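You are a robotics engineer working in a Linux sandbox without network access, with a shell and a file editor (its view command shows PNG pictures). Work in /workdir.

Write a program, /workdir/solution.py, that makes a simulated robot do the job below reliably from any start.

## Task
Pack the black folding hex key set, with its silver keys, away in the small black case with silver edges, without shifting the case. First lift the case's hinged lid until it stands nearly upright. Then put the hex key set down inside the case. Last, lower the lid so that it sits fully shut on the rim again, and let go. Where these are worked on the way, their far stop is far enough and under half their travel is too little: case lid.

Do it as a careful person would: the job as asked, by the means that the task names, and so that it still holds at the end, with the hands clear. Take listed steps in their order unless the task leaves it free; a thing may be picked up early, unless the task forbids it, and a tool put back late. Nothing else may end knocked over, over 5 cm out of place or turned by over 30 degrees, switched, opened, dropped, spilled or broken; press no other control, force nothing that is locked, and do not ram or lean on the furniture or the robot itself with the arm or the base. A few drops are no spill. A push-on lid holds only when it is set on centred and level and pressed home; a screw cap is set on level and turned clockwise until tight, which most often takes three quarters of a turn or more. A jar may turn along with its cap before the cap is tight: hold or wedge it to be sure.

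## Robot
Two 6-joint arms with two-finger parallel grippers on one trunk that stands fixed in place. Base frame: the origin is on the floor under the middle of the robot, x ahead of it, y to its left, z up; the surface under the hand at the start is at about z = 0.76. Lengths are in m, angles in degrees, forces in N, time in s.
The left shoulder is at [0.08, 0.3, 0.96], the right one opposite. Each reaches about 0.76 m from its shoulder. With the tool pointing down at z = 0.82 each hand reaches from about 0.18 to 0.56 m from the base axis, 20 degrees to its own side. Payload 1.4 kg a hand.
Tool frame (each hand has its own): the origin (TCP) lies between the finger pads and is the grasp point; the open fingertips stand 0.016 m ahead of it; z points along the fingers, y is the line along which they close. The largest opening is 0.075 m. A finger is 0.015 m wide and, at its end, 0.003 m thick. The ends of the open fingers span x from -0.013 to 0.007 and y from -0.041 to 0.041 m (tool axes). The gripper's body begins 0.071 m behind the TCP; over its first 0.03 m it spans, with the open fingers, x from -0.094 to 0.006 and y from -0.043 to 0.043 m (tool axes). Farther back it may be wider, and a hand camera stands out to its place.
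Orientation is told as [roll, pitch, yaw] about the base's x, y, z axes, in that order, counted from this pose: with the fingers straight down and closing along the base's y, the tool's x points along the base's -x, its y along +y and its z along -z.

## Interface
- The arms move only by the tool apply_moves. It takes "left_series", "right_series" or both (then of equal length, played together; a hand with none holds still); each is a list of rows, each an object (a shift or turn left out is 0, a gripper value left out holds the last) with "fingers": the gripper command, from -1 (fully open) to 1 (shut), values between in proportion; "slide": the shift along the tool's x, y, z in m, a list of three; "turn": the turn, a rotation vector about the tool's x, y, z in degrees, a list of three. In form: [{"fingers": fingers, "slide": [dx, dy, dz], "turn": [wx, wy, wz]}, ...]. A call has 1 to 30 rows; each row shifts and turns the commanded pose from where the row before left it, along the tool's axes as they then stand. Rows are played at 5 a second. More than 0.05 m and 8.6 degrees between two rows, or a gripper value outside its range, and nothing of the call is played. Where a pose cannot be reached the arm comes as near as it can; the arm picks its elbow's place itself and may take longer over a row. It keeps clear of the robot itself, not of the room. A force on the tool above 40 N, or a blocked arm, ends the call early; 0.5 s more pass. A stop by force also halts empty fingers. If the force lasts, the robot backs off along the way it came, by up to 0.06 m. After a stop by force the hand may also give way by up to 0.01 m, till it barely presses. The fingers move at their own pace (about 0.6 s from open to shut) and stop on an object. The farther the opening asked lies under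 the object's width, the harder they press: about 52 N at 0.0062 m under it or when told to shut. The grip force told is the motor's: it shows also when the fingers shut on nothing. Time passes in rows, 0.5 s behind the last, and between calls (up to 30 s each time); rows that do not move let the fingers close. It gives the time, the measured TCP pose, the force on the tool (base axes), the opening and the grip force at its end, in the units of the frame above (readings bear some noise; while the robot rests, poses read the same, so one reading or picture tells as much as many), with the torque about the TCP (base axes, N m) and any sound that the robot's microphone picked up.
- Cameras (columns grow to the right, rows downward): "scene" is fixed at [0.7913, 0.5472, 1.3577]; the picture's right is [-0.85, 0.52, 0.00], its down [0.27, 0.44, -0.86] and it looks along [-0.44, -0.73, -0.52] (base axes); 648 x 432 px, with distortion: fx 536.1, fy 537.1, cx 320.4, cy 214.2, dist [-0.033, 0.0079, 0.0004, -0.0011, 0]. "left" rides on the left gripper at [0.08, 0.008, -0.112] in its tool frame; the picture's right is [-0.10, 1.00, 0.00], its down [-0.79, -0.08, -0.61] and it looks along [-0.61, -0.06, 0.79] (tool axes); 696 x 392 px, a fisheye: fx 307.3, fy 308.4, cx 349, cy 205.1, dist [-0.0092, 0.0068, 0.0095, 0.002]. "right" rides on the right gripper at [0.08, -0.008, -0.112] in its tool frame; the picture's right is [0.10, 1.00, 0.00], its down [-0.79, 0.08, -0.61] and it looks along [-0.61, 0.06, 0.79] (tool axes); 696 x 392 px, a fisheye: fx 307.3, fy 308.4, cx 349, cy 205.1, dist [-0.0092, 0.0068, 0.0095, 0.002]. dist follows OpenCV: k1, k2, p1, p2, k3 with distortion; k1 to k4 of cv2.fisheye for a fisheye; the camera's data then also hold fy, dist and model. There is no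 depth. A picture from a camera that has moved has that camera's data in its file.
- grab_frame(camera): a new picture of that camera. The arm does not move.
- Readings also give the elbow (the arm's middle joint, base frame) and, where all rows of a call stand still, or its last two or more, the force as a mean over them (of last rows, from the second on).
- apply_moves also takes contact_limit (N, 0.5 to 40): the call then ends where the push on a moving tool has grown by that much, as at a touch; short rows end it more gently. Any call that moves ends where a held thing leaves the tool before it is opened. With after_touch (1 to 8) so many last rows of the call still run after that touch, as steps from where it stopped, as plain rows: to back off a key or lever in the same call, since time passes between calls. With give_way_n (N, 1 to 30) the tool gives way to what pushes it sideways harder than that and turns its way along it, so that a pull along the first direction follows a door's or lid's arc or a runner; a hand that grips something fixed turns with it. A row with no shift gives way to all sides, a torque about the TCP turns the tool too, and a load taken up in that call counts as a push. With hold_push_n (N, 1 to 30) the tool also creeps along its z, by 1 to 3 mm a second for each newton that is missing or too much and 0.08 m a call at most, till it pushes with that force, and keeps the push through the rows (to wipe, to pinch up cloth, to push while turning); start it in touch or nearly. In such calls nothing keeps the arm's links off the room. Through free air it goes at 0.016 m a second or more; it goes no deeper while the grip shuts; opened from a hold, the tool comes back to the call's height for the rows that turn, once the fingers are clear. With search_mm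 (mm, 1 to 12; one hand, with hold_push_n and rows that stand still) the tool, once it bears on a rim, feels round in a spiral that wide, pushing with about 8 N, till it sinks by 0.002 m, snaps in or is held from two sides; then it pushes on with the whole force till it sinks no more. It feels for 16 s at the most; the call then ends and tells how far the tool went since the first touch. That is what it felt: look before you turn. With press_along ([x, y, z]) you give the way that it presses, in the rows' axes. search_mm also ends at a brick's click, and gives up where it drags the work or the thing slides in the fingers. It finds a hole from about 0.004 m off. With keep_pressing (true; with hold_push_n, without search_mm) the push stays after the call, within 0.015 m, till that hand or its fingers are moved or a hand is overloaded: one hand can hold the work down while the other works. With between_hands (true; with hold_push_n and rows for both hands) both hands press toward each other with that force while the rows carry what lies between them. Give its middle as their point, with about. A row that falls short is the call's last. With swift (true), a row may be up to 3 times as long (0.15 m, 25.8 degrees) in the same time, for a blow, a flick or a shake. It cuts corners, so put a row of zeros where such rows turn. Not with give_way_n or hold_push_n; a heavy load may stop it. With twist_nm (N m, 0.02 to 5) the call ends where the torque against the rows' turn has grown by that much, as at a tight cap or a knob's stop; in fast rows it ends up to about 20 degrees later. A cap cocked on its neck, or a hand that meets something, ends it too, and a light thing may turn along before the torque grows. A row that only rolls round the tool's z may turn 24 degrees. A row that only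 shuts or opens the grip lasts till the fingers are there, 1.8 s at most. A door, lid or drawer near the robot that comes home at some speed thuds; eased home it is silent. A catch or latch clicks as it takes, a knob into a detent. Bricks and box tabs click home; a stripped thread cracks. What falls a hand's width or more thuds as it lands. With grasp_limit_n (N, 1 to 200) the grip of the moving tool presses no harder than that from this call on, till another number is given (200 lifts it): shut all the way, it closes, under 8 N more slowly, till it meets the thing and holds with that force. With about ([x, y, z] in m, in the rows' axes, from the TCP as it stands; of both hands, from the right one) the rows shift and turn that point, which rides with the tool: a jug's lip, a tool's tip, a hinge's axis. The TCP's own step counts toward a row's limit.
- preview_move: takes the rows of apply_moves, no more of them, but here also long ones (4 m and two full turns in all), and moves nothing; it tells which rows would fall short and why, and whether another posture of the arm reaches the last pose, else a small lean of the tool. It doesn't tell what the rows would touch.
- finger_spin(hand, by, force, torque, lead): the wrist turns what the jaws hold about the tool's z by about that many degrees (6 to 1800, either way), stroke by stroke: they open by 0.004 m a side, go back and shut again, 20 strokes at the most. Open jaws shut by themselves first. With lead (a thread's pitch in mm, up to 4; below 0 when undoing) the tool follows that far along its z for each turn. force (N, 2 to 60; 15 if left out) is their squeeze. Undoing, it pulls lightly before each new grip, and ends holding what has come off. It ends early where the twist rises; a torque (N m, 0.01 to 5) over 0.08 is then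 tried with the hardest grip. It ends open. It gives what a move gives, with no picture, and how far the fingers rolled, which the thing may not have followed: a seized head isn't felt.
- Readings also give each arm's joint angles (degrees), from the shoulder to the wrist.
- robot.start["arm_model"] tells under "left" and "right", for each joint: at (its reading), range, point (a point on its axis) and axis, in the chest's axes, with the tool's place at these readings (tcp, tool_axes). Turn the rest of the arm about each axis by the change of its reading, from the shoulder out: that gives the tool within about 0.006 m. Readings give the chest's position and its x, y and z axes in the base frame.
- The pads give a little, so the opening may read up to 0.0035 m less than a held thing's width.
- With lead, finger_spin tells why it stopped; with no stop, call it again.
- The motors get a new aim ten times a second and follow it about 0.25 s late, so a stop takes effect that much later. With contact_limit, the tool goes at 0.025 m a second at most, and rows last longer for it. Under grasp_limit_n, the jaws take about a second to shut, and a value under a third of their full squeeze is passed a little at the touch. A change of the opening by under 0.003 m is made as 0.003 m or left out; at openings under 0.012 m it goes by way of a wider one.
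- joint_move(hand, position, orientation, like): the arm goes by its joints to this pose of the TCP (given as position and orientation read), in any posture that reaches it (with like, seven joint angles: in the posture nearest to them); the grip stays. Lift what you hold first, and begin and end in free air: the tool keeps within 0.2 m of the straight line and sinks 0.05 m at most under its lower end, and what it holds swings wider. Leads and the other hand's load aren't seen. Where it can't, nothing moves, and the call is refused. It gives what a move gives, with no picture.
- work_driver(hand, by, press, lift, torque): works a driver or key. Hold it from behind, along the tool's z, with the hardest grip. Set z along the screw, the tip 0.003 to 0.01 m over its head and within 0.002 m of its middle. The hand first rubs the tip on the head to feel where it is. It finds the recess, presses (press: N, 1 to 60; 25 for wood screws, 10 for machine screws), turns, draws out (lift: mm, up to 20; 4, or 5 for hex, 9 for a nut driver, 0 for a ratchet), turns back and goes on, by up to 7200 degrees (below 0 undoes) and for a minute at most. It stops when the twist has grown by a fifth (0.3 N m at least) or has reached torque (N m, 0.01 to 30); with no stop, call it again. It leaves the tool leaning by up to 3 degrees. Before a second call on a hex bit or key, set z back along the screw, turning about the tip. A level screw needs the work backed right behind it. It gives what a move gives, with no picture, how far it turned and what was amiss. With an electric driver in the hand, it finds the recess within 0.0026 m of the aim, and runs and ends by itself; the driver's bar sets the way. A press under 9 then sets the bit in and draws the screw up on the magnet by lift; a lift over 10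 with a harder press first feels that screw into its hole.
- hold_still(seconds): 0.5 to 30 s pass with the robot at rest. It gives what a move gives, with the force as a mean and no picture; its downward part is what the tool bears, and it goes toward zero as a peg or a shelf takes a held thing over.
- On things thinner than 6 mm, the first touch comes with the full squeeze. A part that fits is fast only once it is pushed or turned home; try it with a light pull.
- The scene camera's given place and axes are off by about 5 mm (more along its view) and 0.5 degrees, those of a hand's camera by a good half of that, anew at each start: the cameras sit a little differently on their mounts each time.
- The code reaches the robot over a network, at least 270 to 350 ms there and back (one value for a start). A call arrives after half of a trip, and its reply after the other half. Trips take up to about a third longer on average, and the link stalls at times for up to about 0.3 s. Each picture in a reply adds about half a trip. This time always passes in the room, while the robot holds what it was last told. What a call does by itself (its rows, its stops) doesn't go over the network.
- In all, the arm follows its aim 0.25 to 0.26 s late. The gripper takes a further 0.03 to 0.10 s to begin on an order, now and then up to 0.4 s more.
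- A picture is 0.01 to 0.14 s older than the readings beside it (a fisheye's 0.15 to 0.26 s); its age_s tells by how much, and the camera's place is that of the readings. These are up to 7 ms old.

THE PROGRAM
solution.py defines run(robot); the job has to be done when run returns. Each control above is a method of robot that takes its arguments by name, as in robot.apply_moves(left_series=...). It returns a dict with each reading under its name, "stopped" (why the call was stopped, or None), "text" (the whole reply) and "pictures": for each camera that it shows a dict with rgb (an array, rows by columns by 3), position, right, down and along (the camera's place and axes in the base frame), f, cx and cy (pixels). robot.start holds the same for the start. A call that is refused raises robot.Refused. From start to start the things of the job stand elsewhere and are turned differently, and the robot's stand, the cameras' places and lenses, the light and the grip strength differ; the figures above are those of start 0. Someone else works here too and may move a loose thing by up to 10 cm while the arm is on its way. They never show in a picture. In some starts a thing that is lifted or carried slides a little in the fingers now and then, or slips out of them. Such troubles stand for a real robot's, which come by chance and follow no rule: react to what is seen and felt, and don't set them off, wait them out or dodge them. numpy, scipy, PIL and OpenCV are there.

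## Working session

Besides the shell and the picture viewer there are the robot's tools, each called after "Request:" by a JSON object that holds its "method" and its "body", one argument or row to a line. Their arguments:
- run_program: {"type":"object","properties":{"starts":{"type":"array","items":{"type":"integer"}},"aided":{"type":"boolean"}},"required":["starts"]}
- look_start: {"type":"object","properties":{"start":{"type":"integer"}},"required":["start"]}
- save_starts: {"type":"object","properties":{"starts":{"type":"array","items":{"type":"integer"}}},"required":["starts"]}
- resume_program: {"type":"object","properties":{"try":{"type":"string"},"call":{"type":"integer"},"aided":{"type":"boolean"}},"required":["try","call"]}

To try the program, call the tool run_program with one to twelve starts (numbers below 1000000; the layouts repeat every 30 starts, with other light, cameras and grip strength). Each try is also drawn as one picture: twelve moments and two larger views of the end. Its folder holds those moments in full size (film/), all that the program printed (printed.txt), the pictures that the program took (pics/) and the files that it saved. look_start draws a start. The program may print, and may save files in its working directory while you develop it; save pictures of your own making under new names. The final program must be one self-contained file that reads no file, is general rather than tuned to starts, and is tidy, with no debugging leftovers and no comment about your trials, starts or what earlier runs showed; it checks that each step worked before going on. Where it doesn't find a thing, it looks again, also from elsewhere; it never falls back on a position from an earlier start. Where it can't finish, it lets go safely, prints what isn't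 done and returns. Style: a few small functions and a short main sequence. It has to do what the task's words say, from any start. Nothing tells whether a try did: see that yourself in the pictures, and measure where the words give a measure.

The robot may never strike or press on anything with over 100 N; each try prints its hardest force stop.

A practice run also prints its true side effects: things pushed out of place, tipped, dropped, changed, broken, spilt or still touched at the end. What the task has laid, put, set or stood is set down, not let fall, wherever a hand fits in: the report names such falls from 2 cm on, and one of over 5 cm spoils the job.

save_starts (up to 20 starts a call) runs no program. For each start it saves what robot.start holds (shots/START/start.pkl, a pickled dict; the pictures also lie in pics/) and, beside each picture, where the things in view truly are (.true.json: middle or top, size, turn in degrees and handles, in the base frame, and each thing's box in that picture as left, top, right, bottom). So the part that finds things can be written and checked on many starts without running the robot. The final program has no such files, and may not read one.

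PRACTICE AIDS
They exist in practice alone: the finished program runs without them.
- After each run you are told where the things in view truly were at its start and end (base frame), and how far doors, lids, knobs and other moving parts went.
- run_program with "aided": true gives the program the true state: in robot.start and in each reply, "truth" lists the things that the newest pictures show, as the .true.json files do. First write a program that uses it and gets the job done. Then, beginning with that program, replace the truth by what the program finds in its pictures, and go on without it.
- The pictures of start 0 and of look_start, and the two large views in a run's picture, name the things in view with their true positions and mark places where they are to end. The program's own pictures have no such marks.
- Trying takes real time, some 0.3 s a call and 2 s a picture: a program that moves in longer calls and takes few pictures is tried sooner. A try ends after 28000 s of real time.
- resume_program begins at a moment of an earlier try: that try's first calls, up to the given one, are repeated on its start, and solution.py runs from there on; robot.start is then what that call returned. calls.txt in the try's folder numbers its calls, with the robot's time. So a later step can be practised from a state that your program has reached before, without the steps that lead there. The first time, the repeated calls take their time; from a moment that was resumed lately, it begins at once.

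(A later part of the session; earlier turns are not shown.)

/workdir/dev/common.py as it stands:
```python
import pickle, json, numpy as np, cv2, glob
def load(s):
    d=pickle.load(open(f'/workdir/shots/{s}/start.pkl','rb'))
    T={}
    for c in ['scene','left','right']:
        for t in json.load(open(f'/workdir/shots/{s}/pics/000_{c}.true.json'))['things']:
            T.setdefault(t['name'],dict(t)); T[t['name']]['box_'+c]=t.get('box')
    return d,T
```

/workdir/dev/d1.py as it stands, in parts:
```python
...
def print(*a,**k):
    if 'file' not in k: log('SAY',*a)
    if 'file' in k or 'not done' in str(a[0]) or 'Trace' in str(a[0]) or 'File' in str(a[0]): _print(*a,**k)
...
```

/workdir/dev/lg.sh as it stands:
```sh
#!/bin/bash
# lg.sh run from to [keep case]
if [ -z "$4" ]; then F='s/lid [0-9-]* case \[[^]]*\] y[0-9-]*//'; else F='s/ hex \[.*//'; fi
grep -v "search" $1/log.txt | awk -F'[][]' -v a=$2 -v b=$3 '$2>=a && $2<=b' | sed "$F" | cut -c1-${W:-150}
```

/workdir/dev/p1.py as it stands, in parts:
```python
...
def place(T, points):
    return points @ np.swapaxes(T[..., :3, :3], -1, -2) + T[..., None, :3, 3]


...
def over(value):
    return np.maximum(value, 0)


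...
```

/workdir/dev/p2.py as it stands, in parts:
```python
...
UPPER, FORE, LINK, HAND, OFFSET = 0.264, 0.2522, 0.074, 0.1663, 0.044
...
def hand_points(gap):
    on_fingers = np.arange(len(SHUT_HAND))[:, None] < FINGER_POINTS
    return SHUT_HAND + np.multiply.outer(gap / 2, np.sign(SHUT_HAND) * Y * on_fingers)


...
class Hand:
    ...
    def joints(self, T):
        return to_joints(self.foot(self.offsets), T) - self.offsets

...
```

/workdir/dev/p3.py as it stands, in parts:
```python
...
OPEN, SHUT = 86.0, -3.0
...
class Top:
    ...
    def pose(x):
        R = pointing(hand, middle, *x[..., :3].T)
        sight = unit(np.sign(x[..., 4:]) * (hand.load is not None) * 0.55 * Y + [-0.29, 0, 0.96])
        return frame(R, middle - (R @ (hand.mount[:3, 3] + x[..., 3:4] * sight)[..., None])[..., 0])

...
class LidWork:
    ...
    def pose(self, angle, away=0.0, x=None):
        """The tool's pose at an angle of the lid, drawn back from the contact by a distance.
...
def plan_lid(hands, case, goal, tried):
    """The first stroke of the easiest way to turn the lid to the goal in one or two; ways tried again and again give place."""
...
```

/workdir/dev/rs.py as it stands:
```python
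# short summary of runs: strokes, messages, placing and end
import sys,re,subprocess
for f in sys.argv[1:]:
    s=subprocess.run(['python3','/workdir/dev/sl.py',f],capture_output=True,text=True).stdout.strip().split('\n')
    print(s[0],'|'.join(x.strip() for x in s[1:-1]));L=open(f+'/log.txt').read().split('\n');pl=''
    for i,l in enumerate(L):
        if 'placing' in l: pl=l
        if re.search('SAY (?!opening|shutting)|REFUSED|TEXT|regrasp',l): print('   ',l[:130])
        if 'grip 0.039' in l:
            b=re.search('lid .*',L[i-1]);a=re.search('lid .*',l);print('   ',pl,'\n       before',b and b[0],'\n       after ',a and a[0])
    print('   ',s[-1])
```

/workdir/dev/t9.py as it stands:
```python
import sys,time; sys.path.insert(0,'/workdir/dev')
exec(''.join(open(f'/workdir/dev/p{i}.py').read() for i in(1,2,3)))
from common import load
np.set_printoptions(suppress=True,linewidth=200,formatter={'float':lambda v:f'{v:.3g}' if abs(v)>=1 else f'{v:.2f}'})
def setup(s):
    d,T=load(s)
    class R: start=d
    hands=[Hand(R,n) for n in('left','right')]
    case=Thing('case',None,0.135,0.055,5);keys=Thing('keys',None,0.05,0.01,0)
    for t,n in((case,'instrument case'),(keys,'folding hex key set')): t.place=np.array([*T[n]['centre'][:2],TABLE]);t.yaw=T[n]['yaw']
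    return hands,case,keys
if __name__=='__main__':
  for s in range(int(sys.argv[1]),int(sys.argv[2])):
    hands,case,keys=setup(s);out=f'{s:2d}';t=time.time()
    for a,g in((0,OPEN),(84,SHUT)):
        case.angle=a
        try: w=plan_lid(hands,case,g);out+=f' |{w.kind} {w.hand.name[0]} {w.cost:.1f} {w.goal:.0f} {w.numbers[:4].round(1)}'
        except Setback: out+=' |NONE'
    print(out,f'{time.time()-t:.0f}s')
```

Request:
{"method": "run_program", "body": {
  "starts": [88,58,60,62,65,66],
  "aided": true
}}

```text
start 88: the program ran to its end; ended at 366 s after 190 calls; force stops 0; side effects: none; picture: runs/028_start88/film.png
truly, at the start (base frame, m): case lid middle [0.677, 0.029, 0.861], turned to -0.0 degrees (shut 0.0, open 88.0); folding hex key set middle [0.718, 0.211, 0.77], turned -73.0 degrees; instrument case middle [0.677, 0.029, 0.805], turned 39.0 degrees; mode switch middle [0.491, -0.386, 0.823], slid to 0.0 (shut 0.0, open 0.016); cycle key middle [0.518, -0.356, 0.82], slid to -0.0 (shut 0.0, open 0.003); close key middle [0.541, -0.333, 0.82], slid to -0.0 (shut 0.0, open 0.003); printed wedge middle [0.347, -0.204, 0.764], turned -135.0 degrees; open key middle [0.564, -0.31, 0.82], slid to -0.0 (shut 0.0, open 0.003); driver power switch middle [0.52, -0.416, 0.823], slid to 0.0 (shut 0.0, open 0.016); claw driver middle [0.537, -0.368, 0.788], turned -135.0 degrees; steel base plate middle [0.39, -0.491, 0.766], turned -135.0 degrees; wooden test cylinder middle [0.689, -0.414, 0.815], turned -135.0 degrees; thickest hex key middle [0.713, 0.205, 0.779], turned to 3.8 degrees (shut 0.0, open 180.0); thick hex key middle [0.72, 0.203, 0.781], turned to 9.0 degrees (shut 0.0, open 180.0); thin hex key middle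 [0.726, 0.201, 0.782], turned to 13.0 degrees (shut 0.0, open 180.0); thinnest hex key middle [0.731, 0.199, 0.782], turned to 17.0 degrees (shut 0.0, open 180.0)
truly, at the end (base frame, m): case lid middle [0.67, 0.026, 0.861], turned to -0.0 degrees (shut 0.0, open 88.0); instrument case middle [0.67, 0.026, 0.805], turned 38.0 degrees; printed wedge middle [0.347, -0.204, 0.764], turned -135.0 degrees; mode switch middle [0.491, -0.386, 0.823], slid to 0.0 (shut 0.0, open 0.016); cycle key middle [0.518, -0.356, 0.82], slid to -0.0 (shut 0.0, open 0.003); close key middle [0.541, -0.333, 0.82], slid to -0.0 (shut 0.0, open 0.003); driver power switch middle [0.52, -0.416, 0.823], slid to 0.0 (shut 0.0, open 0.016); open key middle [0.564, -0.31, 0.82], slid to -0.0 (shut 0.0, open 0.003); steel base plate middle [0.39, -0.491, 0.766], turned -135.0 degrees; claw driver middle [0.537, -0.368, 0.788], turned -135.0 degrees
truly, parts that move: case lid turns from 0 (shut) to 88 (open) degrees: -0 at the start, -0 to 88 on the way, -0 at the end; mode switch slides from 0 (shut) to 16 (open) mm: 0 at the start, 0 to 0 on the way, 0 at the end; cycle key slides from 0 (shut) to 3 (open) mm: -0 at the start, -0 to -0 on the way, -0 at the end; close key slides from 0 (shut) to 3 (open) mm: -0 at the start, -0 to -0 on the way, -0 at the end; open key slides from 0 (shut) to 3 (open) mm: -0 at the start, -0 to -0 on the way, -0 at the end; driver power switch slides from 0 (shut) to 16 (open) mm: 0 at the start, 0 to 0 on the way, 0 at the end; thickest hex key turns from 0 (shut) to 180 (open) degrees: 3.8 at the start, 0.2 to 3.8 on the way, 0.2 at the end; thick hex key turns from 0 (shut) to 180 (open) degrees: 9 at the start, 7.5 to 9 on the way, 7.5 at the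 end

start 58: the program ran to its end; ended at 545 s after 272 calls; force stops 0; side effects: none; picture: runs/028_start58/film.png
truly, at the start (base frame, m): case lid middle [0.677, 0.029, 0.861], turned to -0.0 degrees (shut 0.0, open 88.0); folding hex key set middle [0.718, 0.211, 0.77], turned -73.0 degrees; instrument case middle [0.677, 0.029, 0.805], turned 39.0 degrees; mode switch middle [0.491, -0.386, 0.823], slid to 0.0 (shut 0.0, open 0.016); cycle key middle [0.518, -0.356, 0.82], slid to -0.0 (shut 0.0, open 0.003); close key middle [0.541, -0.333, 0.82], slid to -0.0 (shut 0.0, open 0.003); printed wedge middle [0.347, -0.204, 0.764], turned -135.0 degrees; open key middle [0.564, -0.31, 0.82], slid to -0.0 (shut 0.0, open 0.003); driver power switch middle [0.52, -0.416, 0.823], slid to 0.0 (shut 0.0, open 0.016); claw driver middle [0.537, -0.368, 0.788], turned -135.0 degrees; steel base plate middle [0.39, -0.491, 0.766], turned -135.0 degrees; wooden test cylinder middle [0.689, -0.414, 0.815], turned -135.0 degrees; thickest hex key middle [0.713, 0.205, 0.779], turned to 3.8 degrees (shut 0.0, open 180.0); thick hex key middle [0.72, 0.203, 0.781], turned to 9.0 degrees (shut 0.0, open 180.0); thin hex key middle [0.726, 0.201, 0.782], turned to 13.0 degrees (shut 0.0, open 180.0); thinnest hex key middle [0.731, 0.199, 0.782], turned to 17.0 degrees (shut 0.0, open 180.0)
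truly, at the end (base frame, m): case lid middle [0.672, 0.029, 0.861], turned to -0.0 degrees (shut 0.0, open 88.0); instrument case middle [0.673, 0.029, 0.805], turned 37.0 degrees; printed wedge middle [0.347, -0.204, 0.764], turned -135.0 degrees; mode switch middle [0.491, -0.386, 0.823], slid to 0.0 (shut 0.0, open 0.016); cycle key middle [0.518, -0.356, 0.82], slid to -0.0 (shut 0.0, open 0.003); close key middle [0.541, -0.333, 0.82], slid to -0.0 (shut 0.0, open 0.003); driver power switch middle [0.52, -0.416, 0.823], slid to 0.0 (shut 0.0, open 0.016); open key middle [0.564, -0.31, 0.82], slid to -0.0 (shut 0.0, open 0.003); steel base plate middle [0.39, -0.491, 0.766], turned -135.0 degrees; claw driver middle [0.537, -0.368, 0.788], turned -135.0 degrees
truly, parts that move: case lid turns from 0 (shut) to 88 (open) degrees: -0 at the start, -0 to 88 on the way, -0 at the end; mode switch slides from 0 (shut) to 16 (open) mm: 0 at the start, 0 to 0 on the way, 0 at the end; cycle key slides from 0 (shut) to 3 (open) mm: -0 at the start, -0 to -0 on the way, -0 at the end; close key slides from 0 (shut) to 3 (open) mm: -0 at the start, -0 to -0 on the way, -0 at the end; open key slides from 0 (shut) to 3 (open) mm: -0 at the start, -0 to -0 on the way, -0 at the end; driver power switch slides from 0 (shut) to 16 (open) mm: 0 at the start, 0 to 0 on the way, 0 at the end; thickest hex key turns from 0 (shut) to 180 (open) degrees: 3.8 at the start, -0 to 3.8 on the way, -0 at the end; thick hex key turns from 0 (shut) to 180 (open) degrees: 9 at the start, 3.7 to 9 on the way, 3.7 at the end

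start 60: the program ran to its end; ended at 332 s after 167 calls; force stops 0; side effects: none; picture: runs/028_start60/film.png
truly, at the start (base frame, m): case lid middle [0.579, -0.156, 0.861], turned to -0.0 degrees (shut 0.0, open 88.0); folding hex key set middle [0.494, -0.081, 0.77], turned 175.0 degrees; instrument case middle [0.579, -0.156, 0.805], turned -135.0 degrees; mode switch middle [0.526, -0.351, 0.823], slid to 0.0 (shut 0.0, open 0.016); cycle key middle [0.553, -0.321, 0.82], slid to -0.0 (shut 0.0, open 0.003); printed wedge middle [0.383, -0.169, 0.764], turned -135.0 degrees; driver power switch middle [0.556, -0.38, 0.823], slid to 0.0 (shut 0.0, open 0.016); close key middle [0.576, -0.298, 0.82], slid to -0.0 (shut 0.0, open 0.003); steel base plate middle [0.425, -0.456, 0.766], turned -135.0 degrees; claw driver middle [0.573, -0.332, 0.788], turned -135.0 degrees; open key middle [0.6, -0.274, 0.82], slid to -0.0 (shut 0.0, open 0.003); thinnest hex key middle [0.479, -0.089, 0.782], turned to 17.0 degrees (shut 0.0, open 180.0); thin hex key middle [0.483, -0.085, 0.782], turned to 13.0 degrees (shut 0.0, open 180.0); thick hex key middle [0.487, -0.08, 0.781], turned to 9.0 degrees (shut 0.0, open 180.0); thickest hex key middle [0.491, -0.074, 0.779], turned to 3.8 degrees (shut 0.0, open 180.0); wooden test cylinder middle [0.725, -0.378, 0.815], turned -135.0 degrees
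truly, at the end (base frame, m): case lid middle [0.58, -0.157, 0.861], turned to -0.0 degrees (shut 0.0, open 88.0); folding hex key set middle [0.577, -0.174, 0.775], turned -137.0 degrees; instrument case middle [0.58, -0.157, 0.805], turned -134.0 degrees; mode switch middle [0.526, -0.351, 0.823], slid to 0.0 (shut 0.0, open 0.016); printed wedge middle [0.383, -0.169, 0.764], turned -135.0 degrees; cycle key middle [0.553, -0.321, 0.82], slid to -0.0 (shut 0.0, open 0.003); driver power switch middle [0.556, -0.38, 0.823], slid to 0.0 (shut 0.0, open 0.016); steel base plate middle [0.425, -0.456, 0.766], turned -135.0 degrees; close key middle [0.576, -0.298, 0.82], slid to -0.0 (shut 0.0, open 0.003); open key middle [0.6, -0.274, 0.82], slid to -0.0 (shut 0.0, open 0.003); claw driver middle [0.573, -0.332, 0.788], turned -135.0 degrees; thinnest hex key middle [0.572, -0.191, 0.787], turned to 16.6 degrees (shut 0.0, open 180.0); thin hex key middle [0.572, -0.185, 0.787], turned to 12.4 degrees (shut 0.0, open 180.0); thick hex key middle [0.571, -0.179, 0.785], turned to 7.1 degrees (shut 0.0, open 180.0); thickest hex key middle [0.57, -0.171, 0.782], turned to -0.0 degrees (shut 0.0, open 180.0)
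truly, parts that move: case lid turns from 0 (shut) to 88 (open) degrees: -0 at the start, -0 to 88 on the way, -0 at the end; mode switch slides from 0 (shut) to 16 (open) mm: 0 at the start, 0 to 0 on the way, 0 at the end; cycle key slides from 0 (shut) to 3 (open) mm: -0 at the start, -0 to -0 on the way, -0 at the end; driver power switch slides from 0 (shut) to 16 (open) mm: 0 at the start, 0 to 0 on the way, 0 at the end; close key slides from 0 (shut) to 3 (open) mm: -0 at the start, -0 to -0 on the way, -0 at the end; open key slides from 0 (shut) to 3 (open) mm: -0 at the start, -0 to -0 on the way, -0 at the end; thinnest hex key turns from 0 (shut) to 180 (open) degrees: 17 at the start, 16.6 to 17 on the way, 16.6 at the end; thin hex key turns from 0 (shut) to 180 (open) degrees: 13 at the start, 12.4 to 13 on the way, 12.4 at the end

start 62: the program ran to its end; ended at 369 s after 193 calls; force stops 0; side effects: driver close key was pressed out of turn; picture: runs/028_start62/film.png
truly, at the start (base frame, m): case lid middle [0.641, -0.07, 0.861], turned to -0.0 degrees (shut 0.0, open 88.0); folding hex key set middle [0.443, -0.042, 0.77], turned -1.0 degrees; instrument case middle [0.641, -0.069, 0.805], turned 47.0 degrees; mode switch middle [0.491, -0.315, 0.823], slid to 0.0 (shut 0.0, open 0.016); cycle key middle [0.518, -0.286, 0.82], slid to -0.0 (shut 0.0, open 0.003); driver power switch middle [0.52, -0.345, 0.823], slid to 0.0 (shut 0.0, open 0.016); close key middle [0.541, -0.262, 0.82], slid to -0.0 (shut 0.0, open 0.003); steel base plate middle [0.39, -0.421, 0.766], turned -135.0 degrees; claw driver middle [0.537, -0.297, 0.788], turned -135.0 degrees; open key middle [0.564, -0.239, 0.82], slid to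 -0.0 (shut 0.0, open 0.003); printed wedge middle [0.347, -0.134, 0.764], turned -135.0 degrees; thickest hex key middle [0.446, -0.05, 0.779], turned to 3.8 degrees (shut 0.0, open 180.0); thick hex key middle [0.45, -0.043, 0.781], turned to 9.0 degrees (shut 0.0, open 180.0); thin hex key middle [0.454, -0.038, 0.782], turned to 13.0 degrees (shut 0.0, open 180.0); thinnest hex key middle [0.458, -0.034, 0.782], turned to 17.0 degrees (shut 0.0, open 180.0); wooden test cylinder middle [0.689, -0.343, 0.815], turned -135.0 degrees
truly, at the end (base frame, m): case lid middle [0.643, -0.069, 0.861], turned to -0.0 degrees (shut 0.0, open 88.0); instrument case middle [0.643, -0.069, 0.805], turned 48.0 degrees; mode switch middle [0.491, -0.315, 0.823], slid to 0.0 (shut 0.0, open 0.016); cycle key middle [0.518, -0.286, 0.82], slid to -0.0 (shut 0.0, open 0.003); driver power switch middle [0.52, -0.345, 0.823], slid to 0.0 (shut 0.0, open 0.016); steel base plate middle [0.39, -0.421, 0.766], turned -135.0 degrees; close key middle [0.541, -0.262, 0.82], slid to -0.0 (shut 0.0, open 0.003); printed wedge middle [0.347, -0.134, 0.764], turned -135.0 degrees; claw driver middle [0.537, -0.297, 0.788], turned -135.0 degrees; open key middle [0.564, -0.239, 0.82], slid to -0.0 (shut 0.0, open 0.003); plain carton middle [0.449, -0.658, 1.02], turned -107.0 degrees; supply carton middle [0.458, -0.654, 0.894], turned -107.0 degrees; flat mailer middle [0.474, -0.576, 0.781], turned -107.0 degrees
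truly, parts that move: case lid turns from 0 (shut) to 88 (open) degrees: -0 at the start, -0 to 88 on the way, -0 at the end; mode switch slides from 0 (shut) to 16 (open) mm: 0 at the start, 0 to 0 on the way, 0 at the end; cycle key slides from 0 (shut) to 3 (open) mm: -0 at the start, -0 to -0 on the way, -0 at the end; driver power switch slides from 0 (shut) to 16 (open) mm: 0 at the start, 0 to 0 on the way, 0 at the end; close key slides from 0 (shut) to 3 (open) mm: -0 at the start, -0 to 2.9 on the way, -0 at the end; open key slides from 0 (shut) to 3 (open) mm: -0 at the start, -0 to -0 on the way, -0 at the end; thickest hex key turns from 0 (shut) to 180 (open) degrees: 3.8 at the start, 0 to 3.8 on the way, -0 at the end; thick hex key turns from 0 (shut) to 180 (open) degrees: 9 at the start, 7.4 to 9 on the way, 7.4 at the end

start 65: the program ran to its end; ended at 307 s after 163 calls; force stops 0; side effects: none; picture: runs/028_start65/film.png
truly, at the start (base frame, m): case lid middle [0.366, -0.174, 0.861], turned to -0.0 degrees (shut 0.0, open 88.0); folding hex key set middle [0.274, -0.051, 0.77], turned -145.0 degrees; instrument case middle [0.366, -0.173, 0.805], turned 32.0 degrees; mode switch middle [0.42, -0.315, 0.823], slid to 0.0 (shut 0.0, open 0.016); cycle key middle [0.447, -0.286, 0.82], slid to -0.0 (shut 0.0, open 0.003); driver power switch middle [0.45, -0.345, 0.823], slid to 0.0 (shut 0.0, open 0.016); close key middle [0.47, -0.262, 0.82], slid to -0.0 (shut 0.0, open 0.003); claw driver middle [0.467, -0.297, 0.788], turned -135.0 degrees; open key middle [0.494, -0.239, 0.82], slid to -0.0 (shut 0.0, open 0.003); steel base plate middle [0.319, -0.421, 0.766], turned -135.0 degrees; wooden test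 cylinder middle [0.619, -0.343, 0.815], turned -135.0 degrees; printed wedge middle [0.276, -0.134, 0.764], turned -135.0 degrees; thinnest hex key middle [0.267, -0.067, 0.782], turned to 17.0 degrees (shut 0.0, open 180.0); socket middle [0.558, 0.091, 0.774], turned -135.0 degrees; thin hex key middle [0.268, -0.061, 0.782], turned to 13.0 degrees (shut 0.0, open 180.0); flat mailer middle [0.403, -0.576, 0.781], turned -107.0 degrees
truly, at the end (base frame, m): case lid middle [0.366, -0.181, 0.861], turned to -0.0 degrees (shut 0.0, open 88.0); instrument case middle [0.366, -0.181, 0.805], turned 32.0 degrees; mode switch middle [0.42, -0.315, 0.823], slid to 0.0 (shut 0.0, open 0.016); cycle key middle [0.447, -0.286, 0.82], slid to -0.0 (shut 0.0, open 0.003); driver power switch middle [0.45, -0.345, 0.823], slid to 0.0 (shut 0.0, open 0.016); close key middle [0.47, -0.262, 0.82], slid to -0.0 (shut 0.0, open 0.003); open key middle [0.494, -0.239, 0.82], slid to -0.0 (shut 0.0, open 0.003); steel base plate middle [0.319, -0.421, 0.766], turned -135.0 degrees; claw driver middle [0.467, -0.297, 0.788], turned -135.0 degrees; printed wedge middle [0.276, -0.134, 0.764], turned -135.0 degrees; plain carton middle [0.378, -0.658, 1.02], turned -107.0 degrees; supply carton middle [0.388, -0.654, 0.894], turned -107.0 degrees; flat mailer middle [0.403, -0.576, 0.781], turned -107.0 degrees; wooden test cylinder middle [0.619, -0.343, 0.815], turned -135.0 degrees; driver mains cord middle [0.667, -0.416, 0.917]
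truly, parts that move: case lid turns from 0 (shut) to 88 (open) degrees: -0 at the start, -0 to 88 on the way, -0 at the end; mode switch slides from 0 (shut) to 16 (open) mm: 0 at the start, 0 to 0 on the way, 0 at the end; cycle key slides from 0 (shut) to 3 (open) mm: -0 at the start, -0 to -0 on the way, -0 at the end; driver power switch slides from 0 (shut) to 16 (open) mm: 0 at the start, 0 to 0 on the way, 0 at the end; close key slides from 0 (shut) to 3 (open) mm: -0 at the start, -0 to -0 on the way, -0 at the end; open key slides from 0 (shut) to 3 (open) mm: -0 at the start, -0 to -0 on the way, -0 at the end; thinnest hex key turns from 0 (shut) to 180 (open) degrees: 17 at the start, 16.8 to 17 on the way, 16.8 at the end; thin hex key turns from 0 (shut) to 180 (open) degrees: 13 at the start, 12.7 to 13 on the way, 12.7 at the end

start 66: the program ran to its end; ended at 333 s after 164 calls; force stops 0; side effects: none; picture: runs/028_start66/film.png
truly, at the start (base frame, m): case lid middle [0.503, -0.211, 0.861], turned to -0.0 degrees (shut 0.0, open 88.0); folding hex key set middle [0.537, -0.052, 0.77], turned -21.0 degrees; instrument case middle [0.503, -0.211, 0.805], turned -139.0 degrees; cycle key middle [0.482, -0.392, 0.82], slid to -0.0 (shut 0.0, open 0.003); mode switch middle [0.455, -0.421, 0.823], slid to 0.0 (shut 0.0, open 0.016); open key middle [0.529, -0.345, 0.82], slid to -0.0 (shut 0.0, open 0.003); printed wedge middle [0.312, -0.24, 0.764], turned -135.0 degrees; claw driver middle [0.502, -0.403, 0.788], turned -135.0 degrees; driver power switch middle [0.485, -0.451, 0.823], slid to 0.0 (shut 0.0, open 0.016); steel base plate middle [0.354, -0.527, 0.766], turned -135.0 degrees; thickest hex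 key middle [0.538, -0.06, 0.779], turned to 3.8 degrees (shut 0.0, open 180.0); thick hex key middle [0.544, -0.055, 0.781], turned to 9.0 degrees (shut 0.0, open 180.0); wooden test cylinder middle [0.654, -0.449, 0.815], turned -135.0 degrees; thin hex key middle [0.549, -0.051, 0.782], turned to 13.0 degrees (shut 0.0, open 180.0); thinnest hex key middle [0.554, -0.048, 0.782], turned to 17.0 degrees (shut 0.0, open 180.0); socket middle [0.631, 0.023, 0.774], turned -135.0 degrees
truly, at the end (base frame, m): case lid middle [0.502, -0.209, 0.861], turned to -0.0 degrees (shut 0.0, open 88.0); folding hex key set middle [0.499, -0.219, 0.775], turned 39.0 degrees; instrument case middle [0.502, -0.209, 0.805], turned -138.0 degrees; printed wedge middle [0.312, -0.24, 0.764], turned -135.0 degrees; mode switch middle [0.455, -0.421, 0.823], slid to 0.0 (shut 0.0, open 0.016); cycle key middle [0.482, -0.392, 0.82], slid to -0.0 (shut 0.0, open 0.003); close key middle [0.506, -0.368, 0.82], slid to -0.0 (shut 0.0, open 0.003); open key middle [0.529, -0.345, 0.82], slid to -0.0 (shut 0.0, open 0.003); driver power switch middle [0.485, -0.451, 0.823], slid to 0.0 (shut 0.0, open 0.016); claw driver middle [0.502, -0.403, 0.788], turned -135.0 degrees; thick hex key middle [0.505, -0.215, 0.785], turned to 7.7 degrees (shut 0.0, open 180.0); thin hex key middle [0.504, -0.209, 0.787], turned to 12.5 degrees (shut 0.0, open 180.0); thinnest hex key middle [0.504, -0.203, 0.787], turned to 16.8 degrees (shut 0.0, open 180.0); thickest hex key middle [0.506, -0.223, 0.782], turned to 0.3 degrees (shut 0.0, open 180.0); steel base plate middle [0.354, -0.527, 0.766], turned -135.0 degrees
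truly, parts that move: case lid turns from 0 (shut) to 88 (open) degrees: -0 at the start, -0 to 88 on the way, -0 at the end; cycle key slides from 0 (shut) to 3 (open) mm: -0 at the start, -0 to -0 on the way, -0 at the end; mode switch slides from 0 (shut) to 16 (open) mm: 0 at the start, 0 to 0 on the way, 0 at the end; open key slides from 0 (shut) to 3 (open) mm: -0 at the start, -0 to -0 on the way, -0 at the end; driver power switch slides from 0 (shut) to 16 (open) mm: 0 at the start, 0 to 0 on the way, 0 at the end; thickest hex key turns from 0 (shut) to 180 (open) degrees: 3.8 at the start, 0.3 to 3.8 on the way, 0.3 at the end; thick hex key turns from 0 (shut) to 180 (open) degrees: 9 at the start, 7.7 to 9 on the way, 7.7 at the end; thin hex key turns from 0 (shut) to 180 (open) degrees: 13 at the start, 12.5 to 13 on the way, 12.5 at the end
```

```bash
cd /workdir; python3 dev/rs.py runs/028_* | cut -c1-190
```

```text
== runs/028_start58 5 draw l p-62 s0.3 g86 -0->51 d[-3.  2.] y-2 z0 [the held thing left the tool]|34 lift r p-7 s0.0 g86 51->88 d[0. 0.] y0 z0|233 push l p41 s-0.0 g-3 88->-0 d[0. 0.] y0 z0
    [40] REFUSED joint_move it found no way there; nothing moved
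    [62] regrasp 21.9 left [-33.7 -45.6 0.3 12.0 13.6 -186.8 -331.5 -67.8]
    [84] SAY putting the hex key set in: the fingers did not shut on the hex key set as it was seen
    [89] regrasp 25.2 left [-34.8 -45.5 0.2 12.0 19.1 -200.4 -274.1 -74.9]
    [109] SAY putting the hex key set in: stopped in row 6 (left hand): the held thing left the tool; the commanded pose is now the me
    [119] regrasp 20.0 left [-35.0 -45.6 0.1 11.4 5.7 -217.8 -306.1 -54.0]
    [167] SAY putting the hex key set in: stopped in row 6 (right hand): the held thing left the tool; the commanded pose is now the m
    [221] placing [0.4 -50.0 4.5 -17.5 -2.7] low 16 mid [-17.5 -2.7 57.9] 
       before lid 88 case [-3.1 2.5 0.0] y-2 hex [-20.4 -2.2 57.0] y2 t48 
       after  lid 88 case [-3.1 2.5 0.0] y-2 hex [-4.8 3.6 16.0] y4 t0
    [272] end lid -0 case [-3.1 2.5 0.0] y-2 hex [-4.8 3.6 15.0] y4 t0
== runs/028_start60 5 pinch l p60 s-0.1 g47 -0->23 d[0. 1.] y-1 z0 [the held thing left the tool]|28 lift l p3 s0.0 g86 23->86 d[0. 0.] y0 z0|124 push r p10 s0.4 g-3 88->-0 d[ 0. -1.] y1 z0
    [113] placing [-3.3 -20.3 12.6 8.7 4.2] low 28 mid [8.7 4.2 55.6] 
       before lid 86 case [0.0 1.4 0.0] y-1 hex [11.9 6.6 49.0] y-5 t30 
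       after  lid 88 case [0.0 1.4 0.0] y0 hex [13.4 9.2 15.0] y-4 t0
    [167] end lid -0 case [0.0 1.4 0.0] y1 hex [14.3 9.7 15.0] y-3 t0
== runs/028_start62 5 draw r p-62 s0.2 g86 -0->78 d[-1.  4.] y0 z0 [the held thing left the tool]|38 lift r p-2 s0.0 g86 78->51 d[-1. -1.] y0 z11|64 lift r p-6 s0.1 g86 51->88 d[0. 0.] y0 z0
    [46] REFUSED joint_move it found no way there; nothing moved
    [71] REFUSED joint_move it found no way there; nothing moved
    [142] placing [0.8 -50.0 5.0 -16.8 -3.9] low 15 mid [-16.8 -3.9 57.3] 
       before lid 88 case [1.4 -1.5 0.0] y1 hex [-15.7 -2.0 56.0] y1 t50 
       after  lid 88 case [1.4 -0.0 0.0] y1 hex [-2.8 0.1 16.0] y-1 t1
    [193] end lid -0 case [1.4 -1.5 0.0] y1 hex [-2.8 1.6 15.0] y-1 t0
== runs/028_start65 9 pinch r p-21 s0.0 g47 -0->50 d[-2. -2.] y0 z0|37 lift r p15 s0.1 g86 50->87 d[0. 0.] y0 z0|124 push l p47 s0.0 g-3 88->-0 d[0. 0.] y0 z0
    [114] placing [175.2 46.2 -9.5 -11.4 2.0] low 4 mid [-11.4 2.0 45.4] 
       before lid 87 case [-2.4 -2.0 0.0] y0 hex [-13.1 3.5 50.0] y178 t35 
       after  lid 88 case [-2.4 -2.0 0.0] y1 hex [-5.1 6.9 15.0] y172 t0
    [163] end lid -0 case [-4.2 -6.8 0.0] y0 hex [-5.2 6.8 15.0] y171 t0
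== runs/028_start66 5 pinch l p60 s0.0 g47 -0->44 d[ 0. -1.] y1 z0 [the held thing left the tool]|30 lift l p1 s-0.0 g86 44->86 d[0. 0.] y0 z0|120 push r p34 s0.0 g-3 88->-0 d[0. 0.] y0 z0
    [37] REFUSED joint_move it found no way there; nothing moved
    [112] placing [173.1 32.9 -11.1 0.0 2.6] low 13 mid [0.0 2.6 48.8] 
       before lid 86 case [0.1 -1.4 0.0] y1 hex [1.3 1.5 48.0] y174 t35 
       after  lid 88 case [-0.6 -2.2 0.0] y0 hex [8.8 5.6 15.0] y178 t0
    [164] end lid -0 case [-0.6 -2.2 0.0] y1 hex [8.9 5.4 15.0] y177 t0
== runs/028_start88 5 draw l p-63 s0.2 g86 -0->59 d[-7.  1.] y-1 z0 [the held thing left the tool]|36 lift r p-6 s0.1 g86 59->88 d[0. 0.] y0 z0|151 push l p42 s0.0 g-3 88->-0 d[-1.  1.] y0 z
    [42] REFUSED joint_move it found no way there; nothing moved
    [63] regrasp 33.7 left [-31.4 -45.2 0.4 10.3 22.7 -153.5 -386.3 -36.4]
    [141] placing [7.3 -45.3 2.4 -13.6 -4.1] low 23 mid [-13.6 -4.1 62.4] 
       before lid 88 case [-6.6 1.4 0.0] y-1 hex [-13.9 -3.1 63.0] y6 t47 
       after  lid 88 case [-6.6 1.4 0.0] y-1 hex [-5.1 12.9 20.0] y2 t90
    [190] end lid -0 case [-7.3 2.1 0.0] y-1 hex [-4.4 12.3 20.0] y1 t90
```

View /workdir/runs/028_start62/film.png

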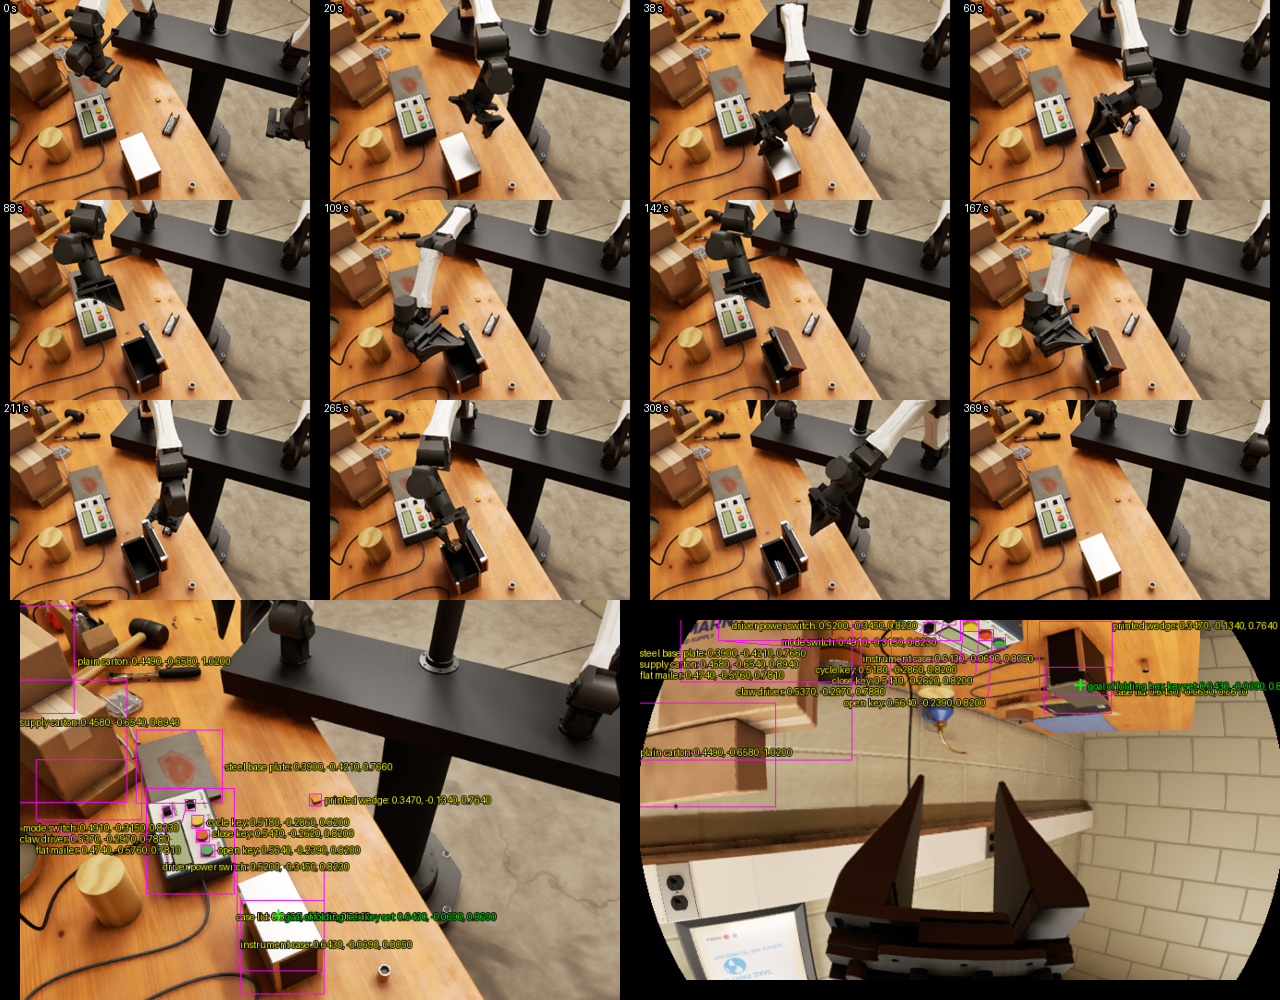

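```bash
cd /workdir; W=170 dev/lg.sh runs/028_start62 36 85 k | cut -c1-140; ls runs/028_start62/film
```

```text
[36]   move [1.3 -0.9 1.4] 19.8 [6.2 5.8 -3.2] lid 73 case [-1.3 2.9 0.0] y0
[37] STOP stopped in row 4 (right hand): the held thing left the tool; the commanded pose is now the measured one
[37] SAY opening the lid: stopped in row 4 (right hand): the held thing left the tool; the commanded pose is now the measured one
[38]   move [0.3 0.0 -1.6] 0.0 [-0.3 -0.2 -1.8] lid 78 case [-0.6 3.6 0.0] y0
[38] plan lift right 0.3 86.0 [58.2 -1.5 63.8 0.0 1.0 9.8]
[39] r grip 0.075 {} -> 0.0746 lid 78 case [-0.6 3.6 0.0] y0
[42] r travel [3.0 32.0 67.0 31.0 31.0 58.0] [-0.0 -0.9 -0.1 -0.5 -0.2 -0.0] 
[44] r case 12 q0.72 [-1.9 2.8 -0.3 0.1 0.1 0.2 0.2 7.3] a77.3 lid 78 case [-0.6 3.6 0.0] y0
[45] r grip 0 {} -> 0.0 lid 78 case [-0.6 3.6 0.0] y0
[46] REFUSED joint_move it found no way there; nothing moved
[48] r travel [4.0 79.0 38.0 -60.0 75.0 104.0] [-0.0 -0.0 0.4 0.4 0.3 -0.6] 
[49]   move [-0.0 -0.6 -2.9] 0.0 [-8.1 -0.4 2.8] lid 78 case [-0.6 3.6 0.0] y0
[51] r case 3 q0.74 [-2.3 -0.9 -1.8 0.9 -0.2 -1.5 0.5 1.2] a78.5 lid 78 case [-0.6 3.6 0.0] y0
[52]   move [-0.7 0.8 -4.4] 0.0 [-12.3 1.6 6.5] lid 78 case [-0.6 3.6 0.0] y0
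[54] r case 3 q0.55 [-0.7 0.5 0.3 -0.2 -0.0 0.1 -0.1 0.0] a78.5 lid 78 case [-0.6 3.6 0.0] y0
[56]   move [2.8 -1.0 7.1] 0.0 [-1.1 0.6 3.9] lid 76 case [-0.6 3.6 0.0] y0
[57]   move [5.6 -3.9 11.0] 0.0 [-1.1 -1.5 5.7] lid 76 case [-0.6 3.6 0.0] y0
[58]   move [3.4 -0.8 11.7] 0.0 [8.0 -1.8 0.9] lid 76 case [-1.2 5.7 2.0] y0
[59]   move [3.7 -1.0 8.9] 0.0 [6.7 -1.8 6.6] lid 76 case [-0.5 6.4 2.0] y0
[60]   move [-0.1 0.7 -6.0] 0.0 [-1.1 0.2 3.4] lid 41 case [-0.6 24.1 11.0] y0
[61]   move [-6.9 0.5 -21.4] 0.0 [6.7 -1.0 -3.5] lid 60 case [-1.8 9.3 4.0] y0
[62] r travel [4.0 23.0 80.0 21.0 29.0 65.0] [0.2 0.7 -0.6 0.3 -0.0 0.3] 
[64] r case 12 q0.86 [3.8 -4.8 0.7 -1.7 0.5 0.5 0.0 10.7] a50.7 lid 51 case [-2.0 2.2 0.0] y0
[64] plan lift right 0.4 86.0 [53.1 -6.3 81.4 0.1 1.0 -9.9]
[65] r grip 0.075 {} -> 0.0749 lid 51 case [-2.0 2.2 0.0] y0
[66] r travel [5.0 27.0 79.0 18.0 26.0 66.0] [-0.2 -0.6 0.4 0.4 0.4 -0.5] 
[68] r case 12 q0.86 [-1.3 3.5 -0.1 0.2 0.0 -0.1 -0.0 -4.0] a51.0 lid 51 case [-2.0 2.2 0.0] y0
[69] r grip 0 {} -> 0.0 lid 51 case [-2.0 2.2 0.0] y0
[71] REFUSED joint_move it found no way there; nothing moved
[74] r travel [-1.0 80.0 42.0 -73.0 75.0 100.0] [0.0 -0.5 -0.2 -0.1 -0.0 0.1] 
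[75]   move [0.1 0.2 0.0] 0.0 [12.8 -2.6 -5.8] lid 51 case [-2.0 2.2 0.0] y0
[77] r case 3 q0.78 [0.6 -2.8 -0.6 -0.1 -0.1 -0.1 0.1 0.1] a51.1 lid 51 case [-2.0 2.2 0.0] y0
[78]   move [0.6 -1.8 2.0] 0.0 [-9.3 1.7 5.2] lid 51 case [-2.0 2.2 0.0] y0
[80] r case 3 q0.75 [-1.2 0.8 -2.6 -0.0 -0.2 -0.2 0.1 0.1] a51.2 lid 51 case [-2.0 2.2 0.0] y0
[82]   move [2.8 -6.4 2.5] 0.0 [5.4 -2.8 -1.6] lid 51 case [-2.0 2.2 0.0] y0
[83]   move [2.4 -3.2 7.5] 0.0 [7.1 -2.6 0.3] lid 54 case [-2.0 2.2 0.0] y0
[84]   move [-1.0 3.7 4.5] 0.0 [8.7 -2.1 -2.0] lid 63 case [-2.0 2.2 0.0] y0
[85]   move [-0.4 3.8 -3.1] 0.0 [7.1 -1.3 -1.2] lid 71 case [-2.0 2.2 0.0] y0
00_0s.png
01_20s.png
02_38s.png
03_60s.png
04_88s.png
05_109s.png
06_142s.png
07_167s.png
08_211s.png
09_265s.png
10_308s.png
11_369s.png
```

```bash
cd /workdir/dev; export OMP_NUM_THREADS=1 OPENBLAS_NUM_THREADS=1; cat > t44.py <<'E'
from t9 import *
def low(w):
    o=[]
    for a,away in [(w.start,0.04),(w.start,0),(over(w.goal),0),(over(w.goal),0.035),((w.start+over(w.goal))/2,0)]:
        T=w.pose(over(a),away);q=w.hand.joints(T);wr=0.96+UPPER*np.cos(np.radians(q[1]))+FORE*np.cos(np.radians(q[1]+q[2]))
        o.append([place(T,hand_points(w.gap))[:,2].min(),wr-0.035])
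    return (np.min(o,0)*1e3).round().astype(int)
for s in range(int(sys.argv[1]),int(sys.argv[2])):
    hands,case,keys=setup(s);o=[]
    for a,goal in((0,OPEN),(47,OPEN),(72,OPEN),(88,SHUT)):
        case.angle=a;w=plan_lid(hands,case,goal,[])
        o.append('none' if w is None else f"{w.kind[:4]} {w.hand.name[0]} {w.cost:.1f} g{w.goal:.0f} p{w.numbers[1]:.0f} {low(w).min()}".ljust(30))
    print(f'{s:2}',*o,flush=True)
E
python3 t44.py 0 15 > /tmp/a.txt & python3 t44.py 15 30 > /tmp/b.txt; wait; cat /tmp/a.txt /tmp/b.txt | tee /tmp/old44.txt
```

```text
 0 pinc l 1.5 g47 p60 840         lift l 0.0 g86 p7 848          lift l 0.0 g86 p23 901         push r 0.3 g-3 p27 841        
 1 pinc r 1.5 g47 p-23 867        lift l 0.1 g86 p-2 847         lift l 0.1 g86 p-0 865         push r 0.0 g-3 p57 868        
 2 draw r 2.4 g86 p-62 830        lift r 0.5 g86 p-5 837         lift r 0.3 g86 p-4 851         push l 0.0 g-3 p39 868        
 3 pinc r 1.6 g47 p60 840         lift l 0.0 g86 p2 841          lift r 0.0 g86 p20 842         push l 2.1 g-3 p13 801        
 4 pinc l 1.5 g47 p60 840         lift l 0.0 g86 p10 851         lift l 0.0 g86 p32 901         push r 0.4 g-3 p14 837        
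 5 pinc r 1.5 g47 p-21 867        lift r 0.4 g86 p14 842         lift r 0.1 g86 p33 890         push l 0.0 g-3 p50 868        
 6 pinc l 1.5 g47 p60 840         lift l 0.0 g86 p2 843          lift l 0.0 g86 p10 873         push r 0.2 g-3 p34 868        
 7 pinc r 1.5 g47 p60 840         lift r 0.0 g86 p4 857          lift r 0.0 g86 p10 867         push l 0.9 g-3 p9 843         
 8 draw l 5.5 g86 p-83 783        draw l 3.1 g86 p-80 839        draw r 3.0 g86 p-80 849        push l 0.0 g-3 p34 869        
 9 draw r 1.7 g86 p-42 849        draw l 3.1 g86 p-80 840        lift r 1.8 g86 p18 838         push r 0.0 g-3 p38 868        
10 draw r 1.7 g86 p-43 848        draw l 3.1 g86 p-74 849        lift r 1.8 g86 p18 839         push r 0.0 g-3 p37 866        
11 pinc l 2.0 g47 p65 826         lift l 0.0 g86 p-1 850         lift l 0.0 g86 p-0 864         push r 0.5 g-3 p13 855        
12 pinc l 1.5 g47 p60 840         lift l 0.0 g86 p11 850         lift l 0.0 g86 p30 870         push r 0.2 g-3 p46 869        
13 pinc r 1.6 g47 p60 840         lift r 0.0 g86 p6 860          lift r 0.0 g86 p3 860          push l 0.1 g-3 p31 851        
14 pinc r 1.5 g47 p60 840         lift r 0.0 g86 p0 852          lift r 0.0 g86 p12 883         push l 1.9 g-3 p13 817        
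15 hook l 3.4 g47 p13 834         lift l 0.1 g86 p-6 836         lift l 0.1 g86 p-6 843         push l 0.1 g-3 p20 844        
16 pinc r 1.6 g47 p47 867         lift l 0.1 g86 p8 842          lift r 0.0 g86 p33 875         push l 0.2 g-3 p25 841        
17 pinc l 1.5 g47 p60 840         lift l 0.0 g86 p-3 847         lift l 0.0 g86 p11 870         pinc l 2.3 g38 p76 854        
18 draw l 1.7 g86 p-44 849        lift r 1.0 g86 p-4 834         lift r 0.7 g86 p15 839         push l 0.0 g-3 p54 869        
19 draw l 2.0 g86 p-60 835        lift r 0.2 g86 p-5 835         lift r 0.1 g86 p-6 849         push l 0.0 g-3 p47 869        
20 draw l 1.9 g86 p-59 837        draw l 3.0 g86 p-75 849        lift r 1.9 g86 p10 818         push l 0.0 g-3 p37 869        
21 pinc l 1.5 g47 p60 840         lift l 0.0 g86 p8 862          lift l 0.0 g86 p4 853          push r 0.1 g-3 p41 869        
22 pinc l 1.5 g47 p60 840         lift l 0.0 g86 p10 845         lift l 0.0 g86 p20 889         push r 0.1 g-3 p51 869        
23 draw l 3.1 g86 p-71 808        draw l 3.0 g86 p-74 849        lift r 2.4 g86 p3 814          push l 0.0 g-3 p30 868        
24 hook l 3.4 g47 p12 833         lift l 0.1 g86 p-4 843         lift l 0.0 g86 p-4 844         push r 0.0 g-3 p31 851        
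25 draw r 2.3 g86 p-63 828        draw r 3.1 g86 p-72 849        draw r 3.1 g86 p-80 849        push l 0.0 g-3 p41 869        
26 draw r 1.7 g86 p-44 849        lift l 0.1 g86 p-1 849         lift l 0.0 g86 p-2 841         push r 0.0 g-3 p37 862        
27 draw r 1.8 g86 p-55 849        lift l 0.2 g86 p-6 836         lift l 0.1 g86 p-7 841         push r 0.0 g-3 p45 869        
28 draw l 2.3 g86 p-63 828        lift r 0.4 g86 p-6 835         lift r 0.2 g86 p-5 844         push l 0.0 g-3 p39 869        
29 pinc r 1.5 g47 p-22 867        lift r 0.9 g86 p13 848         lift r 0.3 g86 p23 875         push l 0.0 g-3 p49 869        
```

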